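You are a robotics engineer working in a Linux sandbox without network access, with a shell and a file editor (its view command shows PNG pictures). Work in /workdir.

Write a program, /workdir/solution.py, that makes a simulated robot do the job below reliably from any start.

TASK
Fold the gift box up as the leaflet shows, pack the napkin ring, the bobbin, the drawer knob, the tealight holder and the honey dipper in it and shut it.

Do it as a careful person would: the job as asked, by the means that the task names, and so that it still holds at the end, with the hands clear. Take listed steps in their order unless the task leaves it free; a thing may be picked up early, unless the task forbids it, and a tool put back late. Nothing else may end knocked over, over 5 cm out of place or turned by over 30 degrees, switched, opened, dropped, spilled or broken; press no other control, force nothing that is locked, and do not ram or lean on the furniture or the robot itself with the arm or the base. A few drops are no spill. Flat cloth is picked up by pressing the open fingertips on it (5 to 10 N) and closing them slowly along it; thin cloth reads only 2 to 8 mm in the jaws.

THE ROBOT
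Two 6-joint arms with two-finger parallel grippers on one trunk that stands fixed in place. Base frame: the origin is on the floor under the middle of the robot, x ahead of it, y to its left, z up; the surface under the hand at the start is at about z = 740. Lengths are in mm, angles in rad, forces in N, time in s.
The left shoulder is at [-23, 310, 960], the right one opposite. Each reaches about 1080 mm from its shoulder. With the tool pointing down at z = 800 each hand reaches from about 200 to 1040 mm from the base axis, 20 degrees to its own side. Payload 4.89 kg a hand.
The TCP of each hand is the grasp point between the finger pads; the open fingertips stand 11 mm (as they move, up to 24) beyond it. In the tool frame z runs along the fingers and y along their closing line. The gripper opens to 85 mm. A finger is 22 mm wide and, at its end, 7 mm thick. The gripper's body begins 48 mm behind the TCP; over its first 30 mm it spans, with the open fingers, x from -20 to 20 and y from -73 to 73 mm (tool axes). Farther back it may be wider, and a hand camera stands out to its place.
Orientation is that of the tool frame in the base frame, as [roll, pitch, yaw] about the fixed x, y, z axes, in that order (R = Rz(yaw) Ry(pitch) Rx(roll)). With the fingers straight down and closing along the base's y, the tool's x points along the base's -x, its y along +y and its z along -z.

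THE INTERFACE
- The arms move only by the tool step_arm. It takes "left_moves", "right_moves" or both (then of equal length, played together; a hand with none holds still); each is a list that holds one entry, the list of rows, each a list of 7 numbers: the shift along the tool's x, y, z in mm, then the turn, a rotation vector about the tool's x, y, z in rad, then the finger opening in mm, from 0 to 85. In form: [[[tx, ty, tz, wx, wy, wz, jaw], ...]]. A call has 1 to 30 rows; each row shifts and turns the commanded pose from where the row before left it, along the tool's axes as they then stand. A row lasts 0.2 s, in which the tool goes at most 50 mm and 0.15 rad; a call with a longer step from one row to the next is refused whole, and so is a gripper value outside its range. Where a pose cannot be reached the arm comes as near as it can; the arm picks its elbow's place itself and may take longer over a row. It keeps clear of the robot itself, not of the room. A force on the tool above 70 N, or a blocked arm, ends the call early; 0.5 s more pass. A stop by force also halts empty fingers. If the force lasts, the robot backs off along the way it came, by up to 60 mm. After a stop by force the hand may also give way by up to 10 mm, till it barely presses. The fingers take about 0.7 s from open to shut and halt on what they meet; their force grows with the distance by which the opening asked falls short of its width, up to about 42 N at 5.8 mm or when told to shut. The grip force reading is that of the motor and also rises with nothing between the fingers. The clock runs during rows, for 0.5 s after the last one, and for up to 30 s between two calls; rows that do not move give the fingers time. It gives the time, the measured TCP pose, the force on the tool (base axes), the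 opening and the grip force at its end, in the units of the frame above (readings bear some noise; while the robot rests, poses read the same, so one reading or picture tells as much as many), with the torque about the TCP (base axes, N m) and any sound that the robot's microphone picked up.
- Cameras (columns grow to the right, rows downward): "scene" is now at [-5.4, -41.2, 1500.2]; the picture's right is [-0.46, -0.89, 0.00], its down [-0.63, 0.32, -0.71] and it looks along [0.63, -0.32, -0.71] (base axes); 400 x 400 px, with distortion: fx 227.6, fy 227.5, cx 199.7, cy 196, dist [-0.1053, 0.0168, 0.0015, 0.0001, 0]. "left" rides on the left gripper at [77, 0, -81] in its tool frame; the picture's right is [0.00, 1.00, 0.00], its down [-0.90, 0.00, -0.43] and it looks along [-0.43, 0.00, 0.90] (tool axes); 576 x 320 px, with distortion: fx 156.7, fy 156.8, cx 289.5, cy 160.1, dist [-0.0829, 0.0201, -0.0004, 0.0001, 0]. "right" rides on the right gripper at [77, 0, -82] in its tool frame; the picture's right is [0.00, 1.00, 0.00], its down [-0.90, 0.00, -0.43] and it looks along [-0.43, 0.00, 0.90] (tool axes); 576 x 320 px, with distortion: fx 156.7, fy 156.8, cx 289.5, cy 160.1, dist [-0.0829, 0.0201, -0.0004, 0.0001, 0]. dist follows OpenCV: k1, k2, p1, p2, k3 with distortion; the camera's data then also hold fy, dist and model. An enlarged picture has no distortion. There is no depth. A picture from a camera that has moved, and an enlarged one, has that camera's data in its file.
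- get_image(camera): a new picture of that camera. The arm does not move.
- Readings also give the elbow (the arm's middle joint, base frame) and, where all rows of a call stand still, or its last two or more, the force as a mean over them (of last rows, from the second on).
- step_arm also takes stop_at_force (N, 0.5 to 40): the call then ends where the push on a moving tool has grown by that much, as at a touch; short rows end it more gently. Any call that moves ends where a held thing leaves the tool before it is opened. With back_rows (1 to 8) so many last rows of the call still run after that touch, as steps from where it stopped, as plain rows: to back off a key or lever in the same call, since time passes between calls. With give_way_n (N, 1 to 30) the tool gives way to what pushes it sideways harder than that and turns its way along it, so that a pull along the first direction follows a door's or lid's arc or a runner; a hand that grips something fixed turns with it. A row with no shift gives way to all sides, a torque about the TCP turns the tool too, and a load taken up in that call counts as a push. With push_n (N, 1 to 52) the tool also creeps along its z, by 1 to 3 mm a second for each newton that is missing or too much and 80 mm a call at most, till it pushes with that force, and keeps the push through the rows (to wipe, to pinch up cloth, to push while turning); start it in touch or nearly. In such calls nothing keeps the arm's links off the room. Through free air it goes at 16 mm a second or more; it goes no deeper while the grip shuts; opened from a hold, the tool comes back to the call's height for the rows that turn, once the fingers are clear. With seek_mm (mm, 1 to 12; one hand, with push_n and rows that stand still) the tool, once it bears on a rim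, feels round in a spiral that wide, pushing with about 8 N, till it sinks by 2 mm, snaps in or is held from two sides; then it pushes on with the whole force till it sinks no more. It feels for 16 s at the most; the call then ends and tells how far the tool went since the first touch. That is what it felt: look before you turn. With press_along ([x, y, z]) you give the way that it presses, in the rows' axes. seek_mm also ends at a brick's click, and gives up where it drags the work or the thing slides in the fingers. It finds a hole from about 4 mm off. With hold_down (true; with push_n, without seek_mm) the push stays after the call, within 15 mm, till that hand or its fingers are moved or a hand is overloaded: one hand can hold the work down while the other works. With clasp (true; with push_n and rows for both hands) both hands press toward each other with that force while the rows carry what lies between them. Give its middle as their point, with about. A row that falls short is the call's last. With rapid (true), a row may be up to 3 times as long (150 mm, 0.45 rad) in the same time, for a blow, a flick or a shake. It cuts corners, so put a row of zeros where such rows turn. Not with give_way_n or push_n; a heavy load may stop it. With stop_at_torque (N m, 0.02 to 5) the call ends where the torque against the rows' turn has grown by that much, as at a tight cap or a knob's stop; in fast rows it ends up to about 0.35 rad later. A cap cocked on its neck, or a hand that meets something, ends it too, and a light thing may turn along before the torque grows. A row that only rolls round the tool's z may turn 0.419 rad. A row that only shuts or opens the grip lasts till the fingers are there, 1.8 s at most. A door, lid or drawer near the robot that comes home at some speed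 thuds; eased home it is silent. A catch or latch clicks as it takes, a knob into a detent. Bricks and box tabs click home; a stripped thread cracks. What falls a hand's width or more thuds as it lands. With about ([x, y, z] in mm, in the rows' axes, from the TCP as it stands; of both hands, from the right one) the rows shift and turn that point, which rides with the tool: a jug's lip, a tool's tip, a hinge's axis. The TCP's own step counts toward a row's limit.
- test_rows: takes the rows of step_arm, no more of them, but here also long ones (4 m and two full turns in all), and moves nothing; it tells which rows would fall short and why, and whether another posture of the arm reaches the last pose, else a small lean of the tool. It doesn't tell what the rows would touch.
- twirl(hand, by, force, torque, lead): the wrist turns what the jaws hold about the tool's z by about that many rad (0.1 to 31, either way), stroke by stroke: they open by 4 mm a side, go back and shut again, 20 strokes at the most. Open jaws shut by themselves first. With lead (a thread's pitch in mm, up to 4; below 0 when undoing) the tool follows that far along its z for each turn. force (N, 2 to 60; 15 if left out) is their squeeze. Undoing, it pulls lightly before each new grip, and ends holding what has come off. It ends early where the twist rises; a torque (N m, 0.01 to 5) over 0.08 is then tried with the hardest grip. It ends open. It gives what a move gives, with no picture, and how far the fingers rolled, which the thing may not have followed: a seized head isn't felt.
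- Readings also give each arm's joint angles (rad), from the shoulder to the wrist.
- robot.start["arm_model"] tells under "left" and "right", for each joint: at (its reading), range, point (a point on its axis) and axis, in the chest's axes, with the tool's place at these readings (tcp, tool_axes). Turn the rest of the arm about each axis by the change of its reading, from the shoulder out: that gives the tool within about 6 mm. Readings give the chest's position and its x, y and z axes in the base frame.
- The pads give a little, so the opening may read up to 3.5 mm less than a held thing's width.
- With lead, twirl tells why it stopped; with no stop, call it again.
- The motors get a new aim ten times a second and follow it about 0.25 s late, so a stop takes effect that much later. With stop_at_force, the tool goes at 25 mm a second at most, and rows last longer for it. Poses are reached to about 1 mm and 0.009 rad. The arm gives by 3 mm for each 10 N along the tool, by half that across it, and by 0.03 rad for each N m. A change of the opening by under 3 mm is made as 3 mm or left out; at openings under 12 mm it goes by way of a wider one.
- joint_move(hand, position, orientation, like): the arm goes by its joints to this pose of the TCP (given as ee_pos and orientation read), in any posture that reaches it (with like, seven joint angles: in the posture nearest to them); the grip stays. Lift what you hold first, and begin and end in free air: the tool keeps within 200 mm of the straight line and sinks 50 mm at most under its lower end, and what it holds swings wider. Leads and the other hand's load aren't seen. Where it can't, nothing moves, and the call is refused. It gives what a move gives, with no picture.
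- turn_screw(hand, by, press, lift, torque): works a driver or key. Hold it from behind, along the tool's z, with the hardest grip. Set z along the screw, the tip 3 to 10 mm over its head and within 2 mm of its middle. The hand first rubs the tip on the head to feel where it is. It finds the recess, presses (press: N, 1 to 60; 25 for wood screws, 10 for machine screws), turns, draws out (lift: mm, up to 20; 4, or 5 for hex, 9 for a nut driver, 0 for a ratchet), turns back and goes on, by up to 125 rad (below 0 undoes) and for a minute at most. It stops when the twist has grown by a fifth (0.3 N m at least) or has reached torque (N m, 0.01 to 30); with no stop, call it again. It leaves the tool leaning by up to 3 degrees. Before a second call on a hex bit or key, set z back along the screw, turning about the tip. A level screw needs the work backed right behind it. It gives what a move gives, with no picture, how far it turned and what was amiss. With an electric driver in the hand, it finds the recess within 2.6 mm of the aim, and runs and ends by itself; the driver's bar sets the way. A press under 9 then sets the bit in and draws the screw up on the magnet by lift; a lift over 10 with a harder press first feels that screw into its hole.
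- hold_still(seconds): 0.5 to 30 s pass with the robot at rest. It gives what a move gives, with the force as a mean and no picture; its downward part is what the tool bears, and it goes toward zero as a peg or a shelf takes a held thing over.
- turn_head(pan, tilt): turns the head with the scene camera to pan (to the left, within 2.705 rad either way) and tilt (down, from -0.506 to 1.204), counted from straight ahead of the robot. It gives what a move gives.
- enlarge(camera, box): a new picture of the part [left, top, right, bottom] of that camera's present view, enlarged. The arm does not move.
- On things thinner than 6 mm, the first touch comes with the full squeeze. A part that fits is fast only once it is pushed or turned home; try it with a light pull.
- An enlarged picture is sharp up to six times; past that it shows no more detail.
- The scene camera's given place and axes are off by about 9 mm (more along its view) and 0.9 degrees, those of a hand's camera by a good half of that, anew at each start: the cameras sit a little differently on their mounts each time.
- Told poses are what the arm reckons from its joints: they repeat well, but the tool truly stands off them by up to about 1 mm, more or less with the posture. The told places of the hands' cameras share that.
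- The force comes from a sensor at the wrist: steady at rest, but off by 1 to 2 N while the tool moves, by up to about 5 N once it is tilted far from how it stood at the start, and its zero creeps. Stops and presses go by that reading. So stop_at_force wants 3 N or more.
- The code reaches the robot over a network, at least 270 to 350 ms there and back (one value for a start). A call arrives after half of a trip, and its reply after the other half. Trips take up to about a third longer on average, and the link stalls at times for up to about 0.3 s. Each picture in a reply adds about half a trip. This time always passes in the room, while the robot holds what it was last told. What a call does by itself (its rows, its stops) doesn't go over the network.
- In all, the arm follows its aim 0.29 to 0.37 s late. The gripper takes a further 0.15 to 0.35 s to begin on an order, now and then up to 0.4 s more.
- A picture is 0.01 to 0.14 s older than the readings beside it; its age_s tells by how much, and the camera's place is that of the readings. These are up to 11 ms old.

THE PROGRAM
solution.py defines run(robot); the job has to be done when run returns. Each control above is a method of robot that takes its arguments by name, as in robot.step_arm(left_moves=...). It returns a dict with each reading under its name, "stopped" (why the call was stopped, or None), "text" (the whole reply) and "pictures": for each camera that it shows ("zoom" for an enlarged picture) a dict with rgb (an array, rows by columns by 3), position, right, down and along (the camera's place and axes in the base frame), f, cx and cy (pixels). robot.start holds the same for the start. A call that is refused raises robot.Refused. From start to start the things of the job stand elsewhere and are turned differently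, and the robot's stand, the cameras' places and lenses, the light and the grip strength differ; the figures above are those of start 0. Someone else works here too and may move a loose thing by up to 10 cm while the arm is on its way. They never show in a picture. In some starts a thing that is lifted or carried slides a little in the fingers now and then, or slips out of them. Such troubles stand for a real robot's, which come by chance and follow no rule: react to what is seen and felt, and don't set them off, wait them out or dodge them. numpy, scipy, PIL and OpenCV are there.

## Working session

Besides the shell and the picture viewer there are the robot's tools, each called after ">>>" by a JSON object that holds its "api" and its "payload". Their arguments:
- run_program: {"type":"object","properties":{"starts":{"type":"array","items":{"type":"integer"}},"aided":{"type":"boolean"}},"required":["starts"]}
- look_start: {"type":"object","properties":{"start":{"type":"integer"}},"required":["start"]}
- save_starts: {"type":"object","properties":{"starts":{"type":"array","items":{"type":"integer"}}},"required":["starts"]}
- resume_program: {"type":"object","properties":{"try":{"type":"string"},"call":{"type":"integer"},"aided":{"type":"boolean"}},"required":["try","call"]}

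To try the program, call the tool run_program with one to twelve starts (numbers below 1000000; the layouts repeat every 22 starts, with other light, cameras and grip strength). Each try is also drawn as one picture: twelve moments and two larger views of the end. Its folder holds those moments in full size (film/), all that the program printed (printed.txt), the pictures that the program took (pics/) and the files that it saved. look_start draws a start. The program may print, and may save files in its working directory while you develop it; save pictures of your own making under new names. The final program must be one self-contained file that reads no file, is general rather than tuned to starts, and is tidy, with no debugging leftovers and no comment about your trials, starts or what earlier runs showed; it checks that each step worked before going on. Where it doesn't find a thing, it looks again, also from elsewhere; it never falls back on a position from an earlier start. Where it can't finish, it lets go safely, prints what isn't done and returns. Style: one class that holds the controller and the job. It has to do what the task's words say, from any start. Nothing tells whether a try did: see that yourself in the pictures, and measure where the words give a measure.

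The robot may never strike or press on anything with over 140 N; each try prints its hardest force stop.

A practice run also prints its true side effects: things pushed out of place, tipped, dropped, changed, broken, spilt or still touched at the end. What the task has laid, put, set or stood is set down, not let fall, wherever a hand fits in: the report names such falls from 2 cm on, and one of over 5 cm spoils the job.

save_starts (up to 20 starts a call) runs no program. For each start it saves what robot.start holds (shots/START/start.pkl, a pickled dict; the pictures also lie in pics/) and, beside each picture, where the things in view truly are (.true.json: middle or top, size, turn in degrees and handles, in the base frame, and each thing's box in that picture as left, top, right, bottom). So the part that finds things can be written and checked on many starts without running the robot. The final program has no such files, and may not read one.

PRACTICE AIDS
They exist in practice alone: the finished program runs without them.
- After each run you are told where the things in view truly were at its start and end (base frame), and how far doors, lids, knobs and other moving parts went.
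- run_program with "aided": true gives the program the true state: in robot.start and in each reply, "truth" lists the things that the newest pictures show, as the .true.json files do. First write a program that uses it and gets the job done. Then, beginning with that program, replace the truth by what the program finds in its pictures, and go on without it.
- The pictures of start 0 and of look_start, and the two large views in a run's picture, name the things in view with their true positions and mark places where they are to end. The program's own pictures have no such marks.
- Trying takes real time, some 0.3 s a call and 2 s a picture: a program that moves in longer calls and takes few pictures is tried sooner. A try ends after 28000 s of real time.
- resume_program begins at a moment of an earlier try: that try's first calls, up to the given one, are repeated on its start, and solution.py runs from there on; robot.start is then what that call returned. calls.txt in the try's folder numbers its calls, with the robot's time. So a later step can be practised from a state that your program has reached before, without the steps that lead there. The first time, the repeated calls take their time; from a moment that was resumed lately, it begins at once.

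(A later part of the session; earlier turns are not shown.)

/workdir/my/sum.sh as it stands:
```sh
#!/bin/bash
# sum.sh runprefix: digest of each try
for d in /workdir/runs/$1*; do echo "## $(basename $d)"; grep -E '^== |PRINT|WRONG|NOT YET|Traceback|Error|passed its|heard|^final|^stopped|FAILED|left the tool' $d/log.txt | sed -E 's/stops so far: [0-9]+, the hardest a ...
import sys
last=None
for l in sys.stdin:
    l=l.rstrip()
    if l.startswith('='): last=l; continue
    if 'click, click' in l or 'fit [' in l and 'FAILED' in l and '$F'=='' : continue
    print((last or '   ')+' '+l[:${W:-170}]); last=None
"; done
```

>>> {"api": "run_program", "payload": {"starts": [24,25,27,28,29,31,33,35,36,37], "aided": true}}

```text
start 24: the program ran to its end; ended at 1003 s after 405 calls; force stops 0; side effects: gift box on the floor; bobbin was dropped, not set down; picture: runs/079_start24/film.png
truly, at the start (base frame, mm): gift box middle [690.0, 434.0, 742.0], turned 58.0 degrees; napkin ring middle [879.0, 126.0, 751.0], turned 33.0 degrees; gift box inside top [688.0, 435.0, 743.0], turned 58.0 degrees; bobbin middle [808.0, 172.0, 752.0], turned -179.0 degrees; drawer knob middle [887.0, 256.0, 752.0], turned 56.0 degrees; tealight holder middle [985.0, 297.0, 751.0], turned -122.0 degrees; honey dipper middle [987.0, 150.0, 751.0], turned -140.0 degrees; gift box left back ear middle [520.0, 397.0, 742.0], turned to -0.0 degrees (shut 90.0, open 0.0); gift box left lid wing middle [419.0, 470.0, 741.0], turned to 0.0 degrees (shut 90.0, open 0.0); gift box back wall middle [582.0, 500.0, 742.0], turned to -0.1 degrees (shut 90.0, open 0.0); gift box lid middle [480.0, 563.0, 741.0], turned to 0.1 degrees (shut 90.0, open 0.0); gift box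 left side middle [626.0, 331.0, 742.0], turned to -0.0 degrees (shut 90.0, open 0.0); gift box lid flap middle [381.0, 624.0, 741.0], turned to -0.0 degrees (shut 90.0, open 0.0); gift box right back ear middle [646.0, 602.0, 742.0], turned to -0.0 degrees (shut 90.0, open 0.0); gift box right lid wing middle [535.0, 659.0, 741.0], turned to 0.0 degrees (shut 90.0, open 0.0); gift box left front ear middle [735.0, 264.0, 742.0], turned to -0.0 degrees (shut 90.0, open 0.0)
truly, at the end (base frame, mm): gift box middle [485.0, 244.0, 1.0], turned -101.0 degrees; gift box inside top [487.0, 243.0, 3.0], turned -101.0 degrees; drawer knob middle [794.0, 285.0, 752.0], turned -5.0 degrees; tealight holder middle [576.0, 244.0, 15.0], turned 9.0 degrees; honey dipper middle [463.0, 216.0, 12.0], turned 155.0 degrees
truly, parts that move: gift box left back ear turns from 90 (shut) to 0 (open) degrees: -0 at the start, -73.9 to 161.7 on the way, 83.9 at the end; gift box left lid wing turns from 90 (shut) to 0 (open) degrees: 0 at the start, 0 to 172 on the way, 97.8 at the end; gift box back wall turns from 90 (shut) to 0 (open) degrees: -0.1 at the start, -0.1 to 88.3 on the way, 31.9 at the end; gift box lid turns from 90 (shut) to 0 (open) degrees: 0.1 at the start, 0 to 18.6 on the way, 5 at the end; gift box left side turns from 90 (shut) to 0 (open) degrees: -0 at the start, -0 to 159.4 on the way, 89.3 at the end; gift box lid flap turns from 90 (shut) to 0 (open) degrees: -0 at the start, -0 to 130.7 on the way, 67 at the end; gift box right back ear turns from 90 (shut) to 0 (open) degrees: -0 at the start, -78.9 to 158 on the way, 83.6 at the end; gift box right lid wing turns from 90 (shut) to 0 (open) degrees: 0 at the start, 0 to 172 on the way, 97.2 at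 the end
Trying again: the two hands find no room to work together.
Trying again: the two hands find no room to work together.
Trying again: the two hands find no room to work together.
Trying again: the box is not to be seen.
Trying again: the box is not to be seen.
Trying again: the box is not to be seen.
Trying again: the box is not to be seen.
Trying again: the box is not to be seen.
Trying again: the box is not to be seen.
Trying again: the box is not to be seen.
Not done: bobbin; drawer knob; shut

start 25: the program ran to its end; ended at 844 s after 319 calls; force stops 0; side effects: none; picture: runs/079_start25/film.png
truly, at the start (base frame, mm): gift box middle [753.0, 306.0, 741.0], turned 39.0 degrees; napkin ring middle [921.0, 231.0, 754.0], turned 7.0 degrees; gift box inside top [752.0, 308.0, 743.0], turned 39.0 degrees; bobbin middle [955.0, 328.0, 752.0], turned 171.0 degrees; drawer knob middle [951.0, 115.0, 752.0], turned -108.0 degrees; tealight holder middle [1038.0, 282.0, 751.0], turned 34.0 degrees; honey dipper middle [774.0, 54.0, 751.0], turned 35.0 degrees; gift box left back ear middle [580.0, 329.0, 741.0], turned to 0.0 degrees (shut 90.0, open 0.0); gift box left lid wing middle [510.0, 432.0, 741.0], turned to 0.0 degrees (shut 90.0, open 0.0); gift box back wall middle [674.0, 405.0, 741.0], turned to -0.0 degrees (shut 90.0, open 0.0); gift box lid middle [599.0, 499.0, 741.0], turned to 0.0 degrees (shut 90.0, open 0.0); gift box left side middle [658.0, 231.0, 741.0], turned to 0.0 degrees (shut 90.0, open 0.0); gift box lid flap middle [526.0, 589.0, 741.0], turned to 0.0 degrees (shut 90.0, open 0.0); gift box right back ear middle [768.0, 479.0, 741.0], turned to 0.0 degrees (shut 90.0, open 0.0); gift box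 right lid wing middle [683.0, 571.0, 741.0], turned to 0.0 degrees (shut 90.0, open 0.0); gift box left front ear middle [738.0, 132.0, 741.0], turned to -0.0 degrees (shut 90.0, open 0.0)
truly, at the end (base frame, mm): gift box middle [620.0, 257.0, 741.0], turned 44.0 degrees; napkin ring middle [641.0, 296.0, 754.0], turned 66.0 degrees; gift box inside top [619.0, 258.0, 743.0], turned 44.0 degrees; bobbin middle [630.0, 203.0, 755.0], turned 126.0 degrees; tealight holder middle [580.0, 241.0, 754.0], turned -45.0 degrees; honey dipper middle [574.0, 308.0, 754.0], turned -136.0 degrees
truly, parts that move: gift box left back ear turns from 90 (shut) to 0 (open) degrees: 0 at the start, -75.2 to 158.7 on the way, 89.4 at the end; gift box left lid wing turns from 90 (shut) to 0 (open) degrees: 0 at the start, 0 to 172 on the way, 96.1 at the end; gift box back wall turns from 90 (shut) to 0 (open) degrees: -0 at the start, -0 to 90.5 on the way, 87.4 at the end; gift box lid turns from 90 (shut) to 0 (open) degrees: 0 at the start, -3 to 93.1 on the way, 93.1 at the end; gift box left side turns from 90 (shut) to 0 (open) degrees: 0 at the start, 0 to 159.8 on the way, 90.1 at the end; gift box lid flap turns from 90 (shut) to 0 (open) degrees: 0 at the start, 0 to 131.5 on the way, 86.6 at the end; gift box right back ear turns from 90 (shut) to 0 (open) degrees: 0 at the start, -78.9 to 158 on the way, 89.4 at the end; gift box right lid wing turns from 90 (shut) to 0 (open) degrees: 0 at the start, 0 to 172 on the way, 97 at the end
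The box is folded, packed and shut.

start 27: the program ran to its end; ended at 829 s after 316 calls; force stops 0; side effects: none; picture: runs/079_start27/film.png
truly, at the start (base frame, mm): gift box middle [699.0, 420.0, 742.0], turned 23.0 degrees; napkin ring middle [845.0, 39.0, 751.0], turned -7.0 degrees; gift box inside top [698.0, 421.0, 743.0], turned 23.0 degrees; bobbin middle [939.0, 270.0, 752.0], turned 171.0 degrees; tealight holder middle [1026.0, 200.0, 751.0], turned -174.0 degrees; honey dipper middle [882.0, 130.0, 751.0], turned -31.0 degrees; gift box left side middle [587.0, 373.0, 742.0], turned to -0.0 degrees (shut 90.0, open 0.0); gift box left back ear middle [539.0, 489.0, 742.0], turned to -0.0 degrees (shut 90.0, open 0.0); gift box back wall middle [650.0, 536.0, 742.0], turned to -0.1 degrees (shut 90.0, open 0.0); gift box left front ear middle [636.0, 256.0, 742.0], turned to -0.0 degrees (shut 90.0, open 0.0); gift box front wall middle [747.0, 304.0, 742.0], turned to -0.0 degrees (shut 90.0, open 0.0); gift box right side middle [810.0, 466.0, 742.0], turned to -0.0 degrees (shut 90.0, open 0.0); gift box right back ear middle [762.0, 582.0, 742.0], turned to -0.0 degrees (shut 90.0, open 0.0); gift box left lid wing middle [500.0, 608.0, 741.0], turned to 0.0 degrees (shut 90.0, open 0.0); gift box lid middle [604.0, 647.0, 741.0], turned to 0.1 degrees (shut 90.0, open 0.0); gift box wall top middle [757.0, 278.0, 742.0], turned to 0.0 degrees (shut 90.0, open 0.0)
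truly, at the end (base frame, mm): gift box middle [632.0, 307.0, 741.0], turned 47.0 degrees; napkin ring middle [653.0, 350.0, 754.0], turned -19.0 degrees; gift box inside top [631.0, 308.0, 743.0], turned 47.0 degrees; bobbin middle [646.0, 254.0, 755.0], turned 127.0 degrees; tealight holder middle [591.0, 286.0, 754.0], turned 110.0 degrees; honey dipper middle [581.0, 352.0, 754.0], turned 46.0 degrees; gift box back wall middle [557.0, 377.0, 766.0], turned to 88.2 degrees (shut 90.0, open 0.0); gift box right back ear middle [608.0, 425.0, 766.0], turned to 89.4 degrees (shut 90.0, open 0.0); gift box left back ear middle [512.0, 323.0, 766.0], turned to 89.4 degrees (shut 90.0, open 0.0)
truly, parts that move: gift box left side turns from 90 (shut) to 0 (open) degrees: -0 at the start, -0 to 159.2 on the way, 89.2 at the end; gift box left back ear turns from 90 (shut) to 0 (open) degrees: -0 at the start, -73.5 to 159.9 on the way, 89.4 at the end; gift box back wall turns from 90 (shut) to 0 (open) degrees: -0.1 at the start, -0.1 to 90.5 on the way, 88.2 at the end; gift box left front ear turns from 90 (shut) to 0 (open) degrees: -0 at the start, -73.5 to 145.2 on the way, 89.6 at the end; gift box front wall turns from 90 (shut) to 0 (open) degrees: -0 at the start, -0 to 90.8 on the way, 89.4 at the end; gift box right side turns from 90 (shut) to 0 (open) degrees: -0 at the start, -0 to 161 on the way, 89.1 at the end; gift box right back ear turns from 90 (shut) to 0 (open) degrees: -0 at the start, -78.9 to 157.8 on the way, 89.4 at the end; gift box left lid wing turns from 90 (shut) to 0 (open) degrees: 0 at the start, 0 to 172 on the way, 96.9 at the end
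The box is folded, packed and shut.

start 28: the program ran to its end; ended at 816 s after 309 calls; force stops 0; side effects: none; picture: runs/079_start28/film.png
truly, at the start (base frame, mm): gift box middle [801.0, 324.0, 741.0], turned 26.0 degrees; napkin ring middle [886.0, 77.0, 751.0], turned -81.0 degrees; gift box inside top [801.0, 325.0, 743.0], turned 26.0 degrees; bobbin middle [988.0, 106.0, 752.0], turned -123.0 degrees; drawer knob middle [998.0, 261.0, 754.0], turned 143.0 degrees; tealight holder middle [948.0, 5.0, 751.0], turned -142.0 degrees; honey dipper middle [1083.0, 193.0, 751.0], turned -175.0 degrees; gift box left back ear middle [638.0, 384.0, 741.0], turned to 0.0 degrees (shut 90.0, open 0.0); gift box left lid wing middle [593.0, 500.0, 741.0], turned to 0.0 degrees (shut 90.0, open 0.0); gift box left side middle [693.0, 271.0, 741.0], turned to 0.0 degrees (shut 90.0, open 0.0); gift box back wall middle [747.0, 437.0, 741.0], turned to -0.0 degrees (shut 90.0, open 0.0); gift box lid middle [694.0, 545.0, 741.0], turned to 0.0 degrees (shut 90.0, open 0.0); gift box left front ear middle [749.0, 157.0, 741.0], turned to -0.0 degrees (shut 90.0, open 0.0); gift box lid flap middle [643.0, 650.0, 741.0], turned to 0.0 degrees (shut 90.0, open 0.0); gift box right back ear middle [855.0, 489.0, 741.0], turned to 0.0 degrees (shut 90.0, open 0.0); gift box front wall middle [856.0, 211.0, 741.0], turned to -0.0 degrees (shut 90.0, open 0.0)
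truly, at the end (base frame, mm): gift box middle [611.0, 256.0, 741.0], turned 43.0 degrees; gift box inside top [610.0, 257.0, 743.0], turned 43.0 degrees; drawer knob middle [664.0, 251.0, 755.0], turned 144.0 degrees; honey dipper middle [562.0, 291.0, 754.0], turned 44.0 degrees
truly, parts that move: gift box left back ear turns from 90 (shut) to 0 (open) degrees: 0 at the start, -74.1 to 163 on the way, 89.4 at the end; gift box left lid wing turns from 90 (shut) to 0 (open) degrees: 0 at the start, 0 to 172 on the way, 96.3 at the end; gift box left side turns from 90 (shut) to 0 (open) degrees: 0 at the start, 0 to 159.4 on the way, 89.6 at the end; gift box back wall turns from 90 (shut) to 0 (open) degrees: -0 at the start, -0 to 90.5 on the way, 87.5 at the end; gift box lid turns from 90 (shut) to 0 (open) degrees: 0 at the start, -1.6 to 93.1 on the way, 93.1 at the end; gift box left front ear turns from 90 (shut) to 0 (open) degrees: -0 at the start, -74.2 to 145.9 on the way, 89.6 at the end; gift box lid flap turns from 90 (shut) to 0 (open) degrees: 0 at the start, 0 to 131.5 on the way, 86.5 at the end; gift box right back ear turns from 90 (shut) to 0 (open) degrees: 0 at the start, -78.9 to 157.3 on the way, 89.4 at the end
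The box is folded, packed and shut.

start 29: the program ran to its end; ended at 465 s after 173 calls; force stops 0; side effects: gift box is still touched; picture: runs/079_start29/film.png
truly, at the start (base frame, mm): gift box middle [740.0, 289.0, 741.0], turned 36.0 degrees; napkin ring middle [1092.0, 231.0, 751.0], turned -107.0 degrees; gift box inside top [739.0, 291.0, 743.0], turned 36.0 degrees; bobbin middle [831.0, 19.0, 752.0], turned -10.0 degrees; drawer knob middle [944.0, 337.0, 752.0], turned 116.0 degrees; tealight holder middle [1019.0, 141.0, 751.0], turned -37.0 degrees; honey dipper middle [892.0, 152.0, 753.0], turned 145.0 degrees; gift box left lid wing middle [504.0, 427.0, 741.0], turned to 0.0 degrees (shut 90.0, open 0.0); gift box lid middle [596.0, 489.0, 741.0], turned to 0.0 degrees (shut 90.0, open 0.0); gift box lid flap middle [528.0, 583.0, 741.0], turned to 0.0 degrees (shut 90.0, open 0.0); gift box back wall middle [666.0, 392.0, 741.0], turned to -0.0 degrees (shut 90.0, open 0.0); gift box left back ear middle [569.0, 321.0, 741.0], turned to 0.0 degrees (shut 90.0, open 0.0); gift box right lid wing middle [684.0, 557.0, 741.0], turned to 0.0 degrees (shut 90.0, open 0.0); gift box right back ear middle [764.0, 461.0, 741.0], turned to 0.0 degrees (shut 90.0, open 0.0); gift box left side middle [642.0, 219.0, 741.0], turned to 0.0 degrees (shut 90.0, open 0.0); gift box left front ear middle [716.0, 116.0, 741.0], turned to -0.0 degrees (shut 90.0, open 0.0)
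truly, at the end (base frame, mm): gift box middle [606.0, 257.0, 741.0], turned 44.0 degrees; napkin ring middle [1092.0, 231.0, 751.0], turned -107.0 degrees; gift box inside top [605.0, 258.0, 743.0], turned 44.0 degrees; bobbin middle [831.0, 19.0, 752.0], turned -10.0 degrees; drawer knob middle [944.0, 337.0, 752.0], turned 116.0 degrees; honey dipper middle [902.0, 437.0, 751.0], turned 145.0 degrees; gift box inner wall middle [672.0, 189.0, 766.0], turned to 90.9 degrees (shut 90.0, open 0.0); gift box front wall middle [677.0, 184.0, 766.0], turned to 89.4 degrees (shut 90.0, open 0.0); gift box wall top middle [674.0, 186.0, 790.0], turned to 88.3 degrees (shut 90.0, open 0.0); gift box left lid wing middle [353.0, 360.0, 742.0], turned to 0.0 degrees (shut 90.0, open 0.0); gift box left front ear middle [626.0, 140.0, 766.0], turned to 89.6 degrees (shut 90.0, open 0.0); gift box right front ear middle [723.0, 233.0, 766.0], turned to 89.6 degrees (shut 90.0, open 0.0); gift box left side middle [536.0, 190.0, 766.0], turned to 90.0 degrees (shut 90.0, open 0.0); gift box right side middle [676.0, 324.0, 766.0], turned to 90.0 degrees (shut 90.0, open 0.0); gift box left back ear middle [485.0, 282.0, 765.0], turned to 82.5 degrees (shut 90.0, open 0.0); gift box right back ear middle [585.0, 379.0, 765.0], turned to 80.7 degrees (shut 90.0, open 0.0)
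truly, parts that move: gift box left lid wing turns from 90 (shut) to 0 (open) degrees: 0 at the start, 0 to 0 on the way, 0 at the end; gift box lid turns from 90 (shut) to 0 (open) degrees: 0 at the start, 0 to 0 on the way, -0 at the end; gift box lid flap turns from 90 (shut) to 0 (open) degrees: 0 at the start, 0 to 0 on the way, 0 at the end; gift box back wall turns from 90 (shut) to 0 (open) degrees: -0 at the start, -0 to -0 on the way, 0 at the end; gift box left back ear turns from 90 (shut) to 0 (open) degrees: 0 at the start, -73.5 to 159.9 on the way, 82.5 at the end; gift box right lid wing turns from 90 (shut) to 0 (open) degrees: 0 at the start, 0 to 0 on the way, 0 at the end; gift box right back ear turns from 90 (shut) to 0 (open) degrees: 0 at the start, -78.9 to 156.9 on the way, 80.7 at the end; gift box left side turns from 90 (shut) to 0 (open) degrees: 0 at the start, 0 to 159.2 on the way, 90 at the end
Trying again: a hand could not reach its place.
Trying again: a hand could not reach its place.
Trying again: a hand could not reach its place.
Trying again: a hand could not reach its place.
Trying again: a hand could not reach its place.
Trying again: a hand could not reach its place.
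Trying again: a hand could not reach its place.
The hands stay where they are: a hand could not reach its place.
Not done: back wall; right lid wing; lid flap; left lid wing; back wall; honey dipper; tealight holder; napkin ring; bobbin; drawer knob; shut

start 31: the program ran to its end; ended at 757 s after 297 calls; force stops 0; side effects: none; picture: runs/079_start31/film.png
truly, at the start (base frame, mm): gift box middle [656.0, -215.0, 742.0], turned -4.0 degrees; napkin ring middle [686.0, -600.0, 751.0], turned -24.0 degrees; gift box inside top [656.0, -213.0, 743.0], turned -4.0 degrees; bobbin middle [755.0, -498.0, 752.0], turned 56.0 degrees; drawer knob middle [551.0, -522.0, 752.0], turned -133.0 degrees; tealight holder middle [901.0, -409.0, 751.0], turned -116.0 degrees; honey dipper middle [863.0, -489.0, 751.0], turned 11.0 degrees; gift box left lid wing middle [561.0, 41.0, 741.0], turned to 0.0 degrees (shut 90.0, open 0.0); gift box left back ear middle [543.0, -82.0, 742.0], turned to -0.0 degrees (shut 90.0, open 0.0); gift box lid middle [671.0, 31.0, 741.0], turned to 0.1 degrees (shut 90.0, open 0.0); gift box back wall middle [664.0, -89.0, 742.0], turned to -0.1 degrees (shut 90.0, open 0.0); gift box lid flap middle [679.0, 147.0, 741.0], turned to -0.0 degrees (shut 90.0, open 0.0); gift box left side middle [535.0, -207.0, 742.0], turned to -0.0 degrees (shut 90.0, open 0.0); gift box right lid wing middle [782.0, 27.0, 741.0], turned to 0.0 degrees (shut 90.0, open 0.0); gift box right back ear middle [784.0, -97.0, 742.0], turned to -0.0 degrees (shut 90.0, open 0.0); gift box left front ear middle [527.0, -334.0, 742.0], turned to -0.0 degrees (shut 90.0, open 0.0)
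truly, at the end (base frame, mm): gift box middle [573.0, -149.0, 741.0], turned 0.0 degrees; napkin ring middle [614.0, -136.0, 754.0], turned 39.0 degrees; gift box inside top [573.0, -147.0, 743.0], turned 0.0 degrees; bobbin middle [540.0, -196.0, 755.0], turned 141.0 degrees; drawer knob middle [605.0, -192.0, 755.0], turned -59.0 degrees; tealight holder middle [529.0, -135.0, 754.0], turned -57.0 degrees; honey dipper middle [573.0, -82.0, 754.0], turned -1.0 degrees; vane middle [545.0, 483.0, 768.0], turned -90.0 degrees; vane middle [601.0, 483.0, 768.0], turned -90.0 degrees; vane hub middle [570.0, 655.0, 749.0], turned -90.0 degrees; vane middle [657.0, 483.0, 768.0], turned -90.0 degrees
truly, parts that move: gift box left lid wing turns from 90 (shut) to 0 (open) degrees: 0 at the start, 0 to 172 on the way, 96.9 at the end; gift box left back ear turns from 90 (shut) to 0 (open) degrees: -0 at the start, -75.9 to 158.1 on the way, 89.4 at the end; gift box lid turns from 90 (shut) to 0 (open) degrees: 0.1 at the start, -2.2 to 93 on the way, 93 at the end; gift box back wall turns from 90 (shut) to 0 (open) degrees: -0.1 at the start, -0.1 to 90.5 on the way, 87.4 at the end; gift box lid flap turns from 90 (shut) to 0 (open) degrees: -0 at the start, -0 to 129.8 on the way, 86.7 at the end; gift box left side turns from 90 (shut) to 0 (open) degrees: -0 at the start, -0 to 160 on the way, 89.3 at the end; gift box right lid wing turns from 90 (shut) to 0 (open) degrees: 0 at the start, 0 to 172 on the way, 96.8 at the end; gift box right back ear turns from 90 (shut) to 0 (open) degrees: -0 at the start, -78.3 to 157.6 on the way, 89.4 at the end
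The box is folded, packed and shut.

start 33: the program ran to its end; ended at 515 s after 193 calls; force stops 0; side effects: gift box is still touched; picture: runs/079_start33/film.png
truly, at the start (base frame, mm): gift box middle [638.0, 350.0, 741.0], turned 70.0 degrees; napkin ring middle [820.0, 63.0, 751.0], turned -53.0 degrees; gift box inside top [636.0, 350.0, 743.0], turned 70.0 degrees; bobbin middle [1044.0, 350.0, 752.0], turned -20.0 degrees; drawer knob middle [915.0, 237.0, 752.0], turned -138.0 degrees; tealight holder middle [900.0, 130.0, 751.0], turned -2.0 degrees; honey dipper middle [934.0, 364.0, 751.0], turned -155.0 degrees; gift box right back ear middle [562.0, 506.0, 741.0], turned to 0.0 degrees (shut 90.0, open 0.0); gift box right lid wing middle [442.0, 539.0, 741.0], turned to 0.0 degrees (shut 90.0, open 0.0); gift box lid middle [407.0, 434.0, 741.0], turned to 0.0 degrees (shut 90.0, open 0.0); gift box back wall middle [520.0, 393.0, 741.0], turned to -0.0 degrees (shut 90.0, open 0.0); gift box right side middle [679.0, 463.0, 741.0], turned to 0.0 degrees (shut 90.0, open 0.0); gift box left front ear middle [716.0, 193.0, 741.0], turned to -0.0 degrees (shut 90.0, open 0.0); gift box lid flap middle [298.0, 474.0, 741.0], turned to 0.0 degrees (shut 90.0, open 0.0); gift box left side middle [597.0, 236.0, 741.0], turned to 0.0 degrees (shut 90.0, open 0.0); gift box left lid wing middle [366.0, 331.0, 741.0], turned to 0.0 degrees (shut 90.0, open 0.0)
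truly, at the end (base frame, mm): gift box middle [608.0, 269.0, 741.0], turned 43.0 degrees; napkin ring middle [820.0, 63.0, 751.0], turned -53.0 degrees; gift box inside top [607.0, 270.0, 743.0], turned 43.0 degrees; bobbin middle [1044.0, 350.0, 752.0], turned -20.0 degrees; tealight holder middle [900.0, 130.0, 751.0], turned -2.0 degrees; honey dipper middle [934.0, 364.0, 751.0], turned -155.0 degrees; gift box inner wall middle [673.0, 200.0, 766.0], turned to 87.7 degrees (shut 90.0, open 0.0); gift box front wall middle [678.0, 194.0, 766.0], turned to 89.4 degrees (shut 90.0, open 0.0); gift box wall top middle [676.0, 197.0, 789.0], turned to 91.5 degrees (shut 90.0, open 0.0); gift box left lid wing middle [358.0, 376.0, 747.0], turned to 17.9 degrees (shut 90.0, open 0.0); gift box left front ear middle [627.0, 151.0, 765.0], turned to 89.6 degrees (shut 90.0, open 0.0); gift box right front ear middle [725.0, 243.0, 765.0], turned to 89.6 degrees (shut 90.0, open 0.0); gift box left side middle [538.0, 203.0, 766.0], turned to 90.1 degrees (shut 90.0, open 0.0); gift box right side middle [679.0, 335.0, 766.0], turned to 90.1 degrees (shut 90.0, open 0.0); gift box left back ear middle [488.0, 295.0, 765.0], turned to 83.0 degrees (shut 90.0, open 0.0); gift box lid middle [440.0, 449.0, 741.0], turned to -0.0 degrees (shut 90.0, open 0.0)
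truly, parts that move: gift box right back ear turns from 90 (shut) to 0 (open) degrees: 0 at the start, -78.9 to 157.6 on the way, 81.4 at the end; gift box right lid wing turns from 90 (shut) to 0 (open) degrees: 0 at the start, 0 to 0 on the way, 0 at the end; gift box lid turns from 90 (shut) to 0 (open) degrees: 0 at the start, 0 to 0 on the way, -0 at the end; gift box back wall turns from 90 (shut) to 0 (open) degrees: -0 at the start, -0 to 0.1 on the way, -0 at the end; gift box right side turns from 90 (shut) to 0 (open) degrees: 0 at the start, 0 to 161 on the way, 90.1 at the end; gift box left front ear turns from 90 (shut) to 0 (open) degrees: -0 at the start, -74.3 to 141.4 on the way, 89.6 at the end; gift box lid flap turns from 90 (shut) to 0 (open) degrees: 0 at the start, 0 to 0 on the way, 0 at the end; gift box left side turns from 90 (shut) to 0 (open) degrees: 0 at the start, 0 to 159.5 on the way, 90.1 at the end
Trying again: a hand could not reach its place.
Trying again: a hand could not reach its place.
Trying again: a hand could not reach its place.
Trying again: a hand could not reach its place.
Trying again: a hand could not reach its place.
Trying again: a hand could not reach its place.
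Trying again: a hand could not reach its place.
The hands stay where they are: a hand could not reach its place.
Not done: back wall; right lid wing; lid flap; left lid wing; back wall; honey dipper; tealight holder; napkin ring; bobbin; drawer knob; shut

start 35: the program ran to its end; ended at 878 s after 321 calls; force stops 0; side effects: none; picture: runs/079_start35/film.png
truly, at the start (base frame, mm): gift box middle [781.0, 449.0, 741.0], turned 50.0 degrees; napkin ring middle [1017.0, 197.0, 751.0], turned 178.0 degrees; gift box inside top [779.0, 450.0, 743.0], turned 50.0 degrees; bobbin middle [850.0, 183.0, 752.0], turned -176.0 degrees; drawer knob middle [933.0, 96.0, 752.0], turned -35.0 degrees; tealight holder middle [929.0, 225.0, 751.0], turned 41.0 degrees; honey dipper middle [732.0, 158.0, 751.0], turned -172.0 degrees; gift box lid middle [592.0, 607.0, 741.0], turned to 0.0 degrees (shut 90.0, open 0.0); gift box left lid wing middle [518.0, 524.0, 741.0], turned to 0.0 degrees (shut 90.0, open 0.0); gift box back wall middle [684.0, 530.0, 741.0], turned to -0.0 degrees (shut 90.0, open 0.0); gift box left back ear middle [607.0, 437.0, 741.0], turned to 0.0 degrees (shut 90.0, open 0.0); gift box right lid wing middle [660.0, 694.0, 741.0], turned to 0.0 degrees (shut 90.0, open 0.0); gift box lid flap middle [503.0, 681.0, 741.0], turned to 0.0 degrees (shut 90.0, open 0.0); gift box right back ear middle [762.0, 622.0, 741.0], turned to 0.0 degrees (shut 90.0, open 0.0); gift box left side middle [703.0, 356.0, 741.0], turned to 0.0 degrees (shut 90.0, open 0.0); gift box right side middle [858.0, 542.0, 741.0], turned to 0.0 degrees (shut 90.0, open 0.0)
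truly, at the end (base frame, mm): gift box middle [619.0, 269.0, 742.0], turned 41.0 degrees; napkin ring middle [1017.0, 197.0, 751.0], turned 178.0 degrees; gift box inside top [618.0, 271.0, 743.0], turned 41.0 degrees; bobbin middle [870.0, 167.0, 752.0], turned -176.0 degrees; drawer knob middle [933.0, 96.0, 752.0], turned -35.0 degrees; tealight holder middle [929.0, 225.0, 751.0], turned 41.0 degrees; honey dipper middle [813.0, 58.0, 751.0], turned -172.0 degrees; gift box lid flap middle [380.0, 542.0, 742.0], turned to 0.0 degrees (shut 90.0, open 0.0); gift box lid middle [457.0, 455.0, 742.0], turned to -0.0 degrees (shut 90.0, open 0.0); gift box right lid wing middle [538.0, 530.0, 742.0], turned to 0.0 degrees (shut 90.0, open 0.0); gift box left lid wing middle [371.0, 384.0, 742.0], turned to 0.0 degrees (shut 90.0, open 0.0)
truly, parts that move: gift box lid turns from 90 (shut) to 0 (open) degrees: 0 at the start, 0 to 0 on the way, -0 at the end; gift box left lid wing turns from 90 (shut) to 0 (open) degrees: 0 at the start, 0 to 0 on the way, 0 at the end; gift box back wall turns from 90 (shut) to 0 (open) degrees: -0 at the start, -0 to 0.1 on the way, 0 at the end; gift box left back ear turns from 90 (shut) to 0 (open) degrees: 0 at the start, -74.8 to 161.3 on the way, 86.8 at the end; gift box right lid wing turns from 90 (shut) to 0 (open) degrees: 0 at the start, 0 to 0 on the way, 0 at the end; gift box lid flap turns from 90 (shut) to 0 (open) degrees: 0 at the start, 0 to 0 on the way, 0 at the end; gift box right back ear turns from 90 (shut) to 0 (open) degrees: 0 at the start, -78.9 to 158.4 on the way, 81.5 at the end; gift box left side turns from 90 (shut) to 0 (open) degrees: 0 at the start, 0 to 159.7 on the way, 88.1 at the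 end
Not done: front wall; back wall; right lid wing; lid flap; left lid wing; back wall; honey dipper; tealight holder; napkin ring; bobbin; drawer knob; shut

start 36: the program ran to its end; ended at 917 s after 347 calls; force stops 0; side effects: none; picture: runs/079_start36/film.png
truly, at the start (base frame, mm): gift box middle [633.0, 432.0, 741.0], turned 60.0 degrees; napkin ring middle [1027.0, 235.0, 751.0], turned -63.0 degrees; gift box inside top [632.0, 433.0, 743.0], turned 60.0 degrees; bobbin middle [885.0, 328.0, 752.0], turned -61.0 degrees; drawer knob middle [873.0, 232.0, 752.0], turned -9.0 degrees; tealight holder middle [970.0, 123.0, 751.0], turned -143.0 degrees; honey dipper middle [828.0, 108.0, 751.0], turned -54.0 degrees; gift box back wall middle [524.0, 495.0, 741.0], turned to -0.0 degrees (shut 90.0, open 0.0); gift box left back ear middle [465.0, 390.0, 741.0], turned to 0.0 degrees (shut 90.0, open 0.0); gift box left side middle [573.0, 328.0, 741.0], turned to 0.0 degrees (shut 90.0, open 0.0); gift box right back ear middle [585.0, 599.0, 741.0], turned to 0.0 degrees (shut 90.0, open 0.0); gift box lid middle [420.0, 555.0, 741.0], turned to 0.0 degrees (shut 90.0, open 0.0); gift box right side middle [693.0, 537.0, 741.0], turned to 0.0 degrees (shut 90.0, open 0.0); gift box left lid wing middle [362.0, 461.0, 741.0], turned to 0.0 degrees (shut 90.0, open 0.0); gift box right lid wing middle [472.0, 653.0, 741.0], turned to 0.0 degrees (shut 90.0, open 0.0); gift box front wall middle [742.0, 370.0, 741.0], turned to -0.0 degrees (shut 90.0, open 0.0)
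truly, at the end (base frame, mm): gift box middle [606.0, 271.0, 741.0], turned 44.0 degrees; napkin ring middle [628.0, 313.0, 754.0], turned 26.0 degrees; gift box inside top [605.0, 272.0, 743.0], turned 44.0 degrees; bobbin middle [619.0, 216.0, 755.0], turned -121.0 degrees; honey dipper middle [561.0, 323.0, 754.0], turned -136.0 degrees; gift box right back ear middle [588.0, 390.0, 766.0], turned to 89.4 degrees (shut 90.0, open 0.0); gift box back wall middle [535.0, 345.0, 766.0], turned to 87.4 degrees (shut 90.0, open 0.0)
truly, parts that move: gift box back wall turns from 90 (shut) to 0 (open) degrees: -0 at the start, -0 to 90.5 on the way, 87.4 at the end; gift box left back ear turns from 90 (shut) to 0 (open) degrees: 0 at the start, -75.5 to 158.6 on the way, 89.4 at the end; gift box left side turns from 90 (shut) to 0 (open) degrees: 0 at the start, 0 to 159.9 on the way, 90 at the end; gift box right back ear turns from 90 (shut) to 0 (open) degrees: 0 at the start, -78.9 to 158 on the way, 89.4 at the end; gift box lid turns from 90 (shut) to 0 (open) degrees: 0 at the start, 0 to 92.9 on the way, 92.9 at the end; gift box right side turns from 90 (shut) to 0 (open) degrees: 0 at the start, 0 to 161.1 on the way, 89.3 at the end; gift box left lid wing turns from 90 (shut) to 0 (open) degrees: 0 at the start, 0 to 171.1 on the way, 95.7 at the end; gift box right lid wing turns from 90 (shut) to 0 (open) degrees: 0 at the start, 0 to 172 on the way, 97 at the end
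Trying again: a hand could not reach its place.
The box is folded, packed and shut.

start 37: the program ran to its end; ended at 761 s after 297 calls; force stops 0; side effects: none; picture: runs/079_start37/film.png
truly, at the start (base frame, mm): gift box middle [572.0, -210.0, 741.0], turned 2.0 degrees; napkin ring middle [588.0, -507.0, 751.0], turned -19.0 degrees; gift box inside top [572.0, -208.0, 743.0], turned 2.0 degrees; bobbin middle [582.0, -606.0, 752.0], turned -6.0 degrees; drawer knob middle [480.0, -468.0, 752.0], turned -158.0 degrees; tealight holder middle [787.0, -406.0, 751.0], turned -83.0 degrees; honey dipper middle [879.0, -550.0, 751.0], turned -16.0 degrees; gift box left back ear middle [447.0, -90.0, 741.0], turned to 0.0 degrees (shut 90.0, open 0.0); gift box back wall middle [567.0, -84.0, 741.0], turned to -0.0 degrees (shut 90.0, open 0.0); gift box left lid wing middle [452.0, 35.0, 741.0], turned to 0.0 degrees (shut 90.0, open 0.0); gift box left side middle [452.0, -215.0, 741.0], turned to 0.0 degrees (shut 90.0, open 0.0); gift box inner wall middle [579.0, -390.0, 741.0], turned to 0.0 degrees (shut 90.0, open 0.0); gift box lid middle [563.0, 36.0, 741.0], turned to 0.0 degrees (shut 90.0, open 0.0); gift box wall top middle [578.0, -363.0, 741.0], turned to 0.0 degrees (shut 90.0, open 0.0); gift box left front ear middle [457.0, -342.0, 741.0], turned to -0.0 degrees (shut 90.0, open 0.0); gift box front wall middle [577.0, -336.0, 741.0], turned to -0.0 degrees (shut 90.0, open 0.0)
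truly, at the end (base frame, mm): gift box middle [508.0, -150.0, 741.0], turned -2.0 degrees; napkin ring middle [551.0, -136.0, 754.0], turned 39.0 degrees; gift box inside top [508.0, -148.0, 743.0], turned -2.0 degrees; bobbin middle [476.0, -195.0, 755.0], turned 111.0 degrees; drawer knob middle [543.0, -193.0, 755.0], turned -87.0 degrees; tealight holder middle [466.0, -142.0, 754.0], turned -100.0 degrees; honey dipper middle [508.0, -82.0, 754.0], turned -2.0 degrees; vane middle [495.0, 483.0, 768.0], turned -90.0 degrees; vane middle [551.0, 483.0, 768.0], turned -90.0 degrees; vane hub middle [520.0, 655.0, 749.0], turned -90.0 degrees; vane middle [607.0, 483.0, 768.0], turned -90.0 degrees; candle middle [653.0, 625.0, 776.0], turned -90.0 degrees
truly, parts that move: gift box left back ear turns from 90 (shut) to 0 (open) degrees: 0 at the start, -75.8 to 157.7 on the way, 89.5 at the end; gift box back wall turns from 90 (shut) to 0 (open) degrees: -0 at the start, -0 to 90.5 on the way, 88.5 at the end; gift box left lid wing turns from 90 (shut) to 0 (open) degrees: 0 at the start, 0 to 172 on the way, 95.9 at the end; gift box left side turns from 90 (shut) to 0 (open) degrees: 0 at the start, 0 to 160 on the way, 89.2 at the end; gift box inner wall turns from 90 (shut) to 0 (open) degrees: 0 at the start, 0 to 110.9 on the way, 89.4 at the end; gift box lid turns from 90 (shut) to 0 (open) degrees: 0 at the start, -2.3 to 92.2 on the way, 92.2 at the end; gift box wall top turns from 90 (shut) to 0 (open) degrees: 0 at the start, 0 to 97.8 on the way, 89.7 at the end; gift box left front ear turns from 90 (shut) to 0 (open) degrees: -0 at the start, -75.9 to 145 on the way, 89.6 at the end
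The box is folded, packed and shut.
```

```bash
cd /workdir; W=200 my/sum.sh 079 | grep -v 'left the tool' | cut -c1-190 | awk '/^##/{n=0} {n++; if(n<=9)print}'; echo; grep -hE 'ADRIFT|TRAVELOFF' runs/079*/log.txt | cut -c1-60 | head -40
```

```text
## 079_start24
=back wall#162 PRINT Trying again: the two hands find no room to work together.
=back wall#165 PRINT Trying again: the two hands find no room to work together.
=back wall#177 PRINT Trying again: the two hands find no room to work together.
=honey dipper#256 NOT YET #271 746.8 d[ 1.7 -0.3] -0.3
=bobbin#306  ! 859.2 heard: thud
    PRINT Trying again: the box is not to be seen.
    PRINT Trying again: the box is not to be seen.
    PRINT Trying again: the box is not to be seen.
## 079_start25
=shut#296 PRINT The box is folded, packed and shut.
=end#318 final #319 843.3 d[-1.2 -0.4] 0.2 LBE=89 LW=96 BW=87 lid=93 LS=90 flap=87 RBE=89 RW=97 LFE=90 RS=90 FW=89 WT=89 IW=90 RFE=90
## 079_start27
=shut#292 PRINT The box is folded, packed and shut.
=end#315 final #316 828.8 d[ 0.8 -1.3] 0.2 LS=89 LBE=89 BW=88 LFE=90 FW=89 RS=89 RBE=89 LW=97 lid=92 WT=89 RW=96 IW=90 RFE=90 flap=88
## 079_start28
    PRINT The box is folded, packed and shut.
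=end#308 final #309 815.0 d[2.3 1.2] -0.4 LBE=89 LW=96 LS=90 BW=88 lid=93 LFE=90 flap=86 RBE=89 FW=89 RS=90 RW=97 WT=91 IW=88 RFE=90
## 079_start29
=back wall#153 PRINT Trying again: a hand could not reach its place.
    PRINT Trying again: a hand could not reach its place.
    PRINT Trying again: a hand could not reach its place.
    PRINT Trying again: a hand could not reach its place.
    PRINT Trying again: a hand could not reach its place.
    PRINT Trying again: a hand could not reach its place.
    PRINT Trying again: a hand could not reach its place.
    PRINT The hands stay where they are: a hand could not reach its place.
## 079_start31
=right front ear#68  WRONG {'right front ear': (88, 76.0)}
=shut#273 PRINT The box is folded, packed and shut.
=end#296 final #297 756.1 d[1.1 0.3] 0.7 LW=97 LBE=89 lid=93 BW=87 flap=87 LS=89 RW=97 RBE=89 LFE=90 RS=89 FW=89 WT=90 IW=90 RFE=90
## 079_start33
=back wall#162 PRINT Trying again: a hand could not reach its place.
    PRINT Trying again: a hand could not reach its place.
    PRINT Trying again: a hand could not reach its place.
    PRINT Trying again: a hand could not reach its place.
    PRINT Trying again: a hand could not reach its place.
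    PRINT Trying again: a hand could not reach its place.
    PRINT Trying again: a hand could not reach its place.
    PRINT The hands stay where they are: a hand could not reach its place.
## 079_start35
=front wall#154 stopped #169 444.5 hold43 R [ 1.1 -75.7 76.6] F [-2 -1 8] j0 d[1.9 1.6] -0.5 FW=89 WT=24 IW=88 LFE=90 RFE=90
    stopped #171 448.7 hold43 R [ 1.5 -76.4 73.8] F [-1 0 7] j0 d[1.9 1.5] -0.5 RS=84 IW=100
    NOT YET #191 511.2 L [ 44.8 -0.2 217.6] F [0 0 1] j85 d[0.5 0.5] 0.0
=front wall#191 NOT YET #212 570.7 L [ 46.1 0.3 217.6] F [0 0 1] j85 d[0.5 0.1] 0.1 RFE=86
=front wall#212 NOT YET #233 631.8 L [ 44.9 -0.2 217.9] F [0 0 0] j85 d[0.3 0.7] 0.0
=front wall#233 NOT YET #254 690.3 L [ 45.7 -0.1 216.8] F [0 1 0] j85 d[0.2 0.5] -0.1
=front wall#254 NOT YET #275 748.8 L [ 44. 0.8 218.5] F [0 0 0] j85 d[0.4 0.4] -0.1
=front wall#275 NOT YET #296 810.3 L [ 46.9 0.3 217.1] F [0 0 0] j85 d[0.4 0.2] -0.1
## 079_start36
=left lid wing#226 PRINT Trying again: a hand could not reach its place.
    PRINT The box is folded, packed and shut.
=end#346 final #347 915.8 d[-1.3 -0.4] -0.2 BW=87 LBE=89 LS=90 RBE=89 lid=93 RS=89 LW=96 RW=97 FW=89 WT=91 IW=89 LFE=90 RFE=90 flap=87
## 079_start37
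=shut#273 PRINT The box is folded, packed and shut.
=end#296 final #297 760.8 d[-0.1 -0.8] 0.2 LBE=90 BW=88 LW=96 LS=89 IW=89 lid=92 WT=90 LFE=90 FW=89 RBE=90 RS=89 RW=97 RFE=90 flap=88

ADRIFT left [-2.4  0.2 -5. ] #38 81.4 L [-143.1  -12.7   98.
ADRIFT left [-1.3  0.6 -5.2] #55 115.4 L [-24.8  -0.4  98.6]
ADRIFT right [  1.7   1.5 -25.1] #72 165.0 L [130.9   0.5 11
TRAVELOFF right [-1.7  3.8  0.2] #74 170.2 L [ 47.2   1.4 21
TRAVELOFF left [0.1 2.  1.1] #76 177.2 L [-183.2    2.   111
TRAVELOFF right [-0.5  2.  -0.5] #76 177.2 L [-183.2    2.  
ADRIFT right [ -1.1   2.2 -26.2] #83 208.1 L [-140.2   -1.1 
TRAVELOFF right [ 1.8 -2.6  0.9] #86 216.2 L [ 46.4  -0.5 21
TRAVELOFF right [-1.4  1.   1.3] #89 225.5 L [ 62.8 -28.4  9
ADRIFT right [ -0.1   0.1 -19.2] #96 251.3 L [128.2 -70.1  9
TRAVELOFF right [-1.9  3.6  0.4] #99 259.2 L [ 47.6  -0.8 21
ADRIFT left [ -1.3   0.5 -12.5] #108 291.7 L [39.4 69.9 98.7
ADRIFT right [  0.3   0.8 -19.9] #119 327.8 L [128.6  69.7  
TRAVELOFF right [1.9 0.1 2.2] #121 333.4 L [ 47.6  -0.3 216.
ADRIFT right [ -0.    1.  -19.1] #130 365.0 L [-126.7   69. 
ADRIFT left [ -2.1  -1.7 -13.9] #159 454.1 L [ 1.8 77.5 98. 
TRAVELOFF right [ 0.9 -2.2 -1.2] #161 459.8 L [ 47.6   0.6 2
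ADRIFT left [-1.9 -0.3 -4.4] #174 482.9 L [-6.2 -0.3 99.5] F
ADRIFT right [ -1.3   1.9 -12.9] #190 523.7 L [-155.   159.3
TRAVELOFF right [-1.1  2.6 -1.2] #192 529.3 d[ 2.6 -2.1] 0.8
TRAVELOFF right [ 0.6 -0.   4.1] #194 536.2 L [149.5 250.5 1
ADRIFT right [  6.4   2.2 -27.5] #209 574.7 L [121.9 250.  1
ADRIFT right [ -1.1   3.4 -22.5] #226 620.6 L [  0.6 371.7 2
TRAVELOFF right [1.1 0.3 1.8] #228 626.8 d[ 0.7 -2.2] -0.6 l
TRAVELOFF right [ 1.8 -2.   1.1] #230 635.0 L [-170.1  250. 
ADRIFT right [ -0.1   1.3 -21.9] #239 661.9 L [-128.7  249.8
TRAVELOFF right [-1.2  2.2  0.9] #242 671.2 d[1. 0.] -0.2 li
ADRIFT right [  0.4   0.3 -16.4] #253 705.5 L [ 80.3 195.6 2
TRAVELOFF right [-1.1  1.2 -1.2] #255 711.5 d[1.7 0.6] 0.7 B
TRAVELOFF left [-2.1  0.2 -1.4] #257 716.2 L [ 182.5 -352.2 
TRAVELOFF right [-0.6 -0.1  2. ] #338 896.1 R [ 21.3 337.  1
TRAVELOFF right [-1.   0.5  2. ] #384 970.1 d[-206.9 -591.1]
ADRIFT left [-1.5  0.9 -5. ] #48 100.7 L [-157.7   63.    98
TRAVELOFF left [-1.7 -0.4 -1.3] #58 119.7 d[ 1.  -2.2] 0.0 
ADRIFT left [ 0.2  0.5 -4.7] #65 132.2 L [13.8 -0.7 99.1] F 
ADRIFT left [10.1 -0.3 14. ] #79 165.6 L [74.7 -0.3 43.4] F 
ADRIFT left [ -8.3  -0.6 -15.3] #81 179.0 L [122.4  -0.6  98
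ADRIFT right [  1.5   1.3 -23.7] #82 180.6 L [123.3  -1.   9
TRAVELOFF right [ 2.1 -1.7  1.4] #84 185.8 L [ 46.8   0.3 21
TRAVELOFF right [ 1.6 -0.5  3.7] #86 192.5 L [-183.    -0.5 
```

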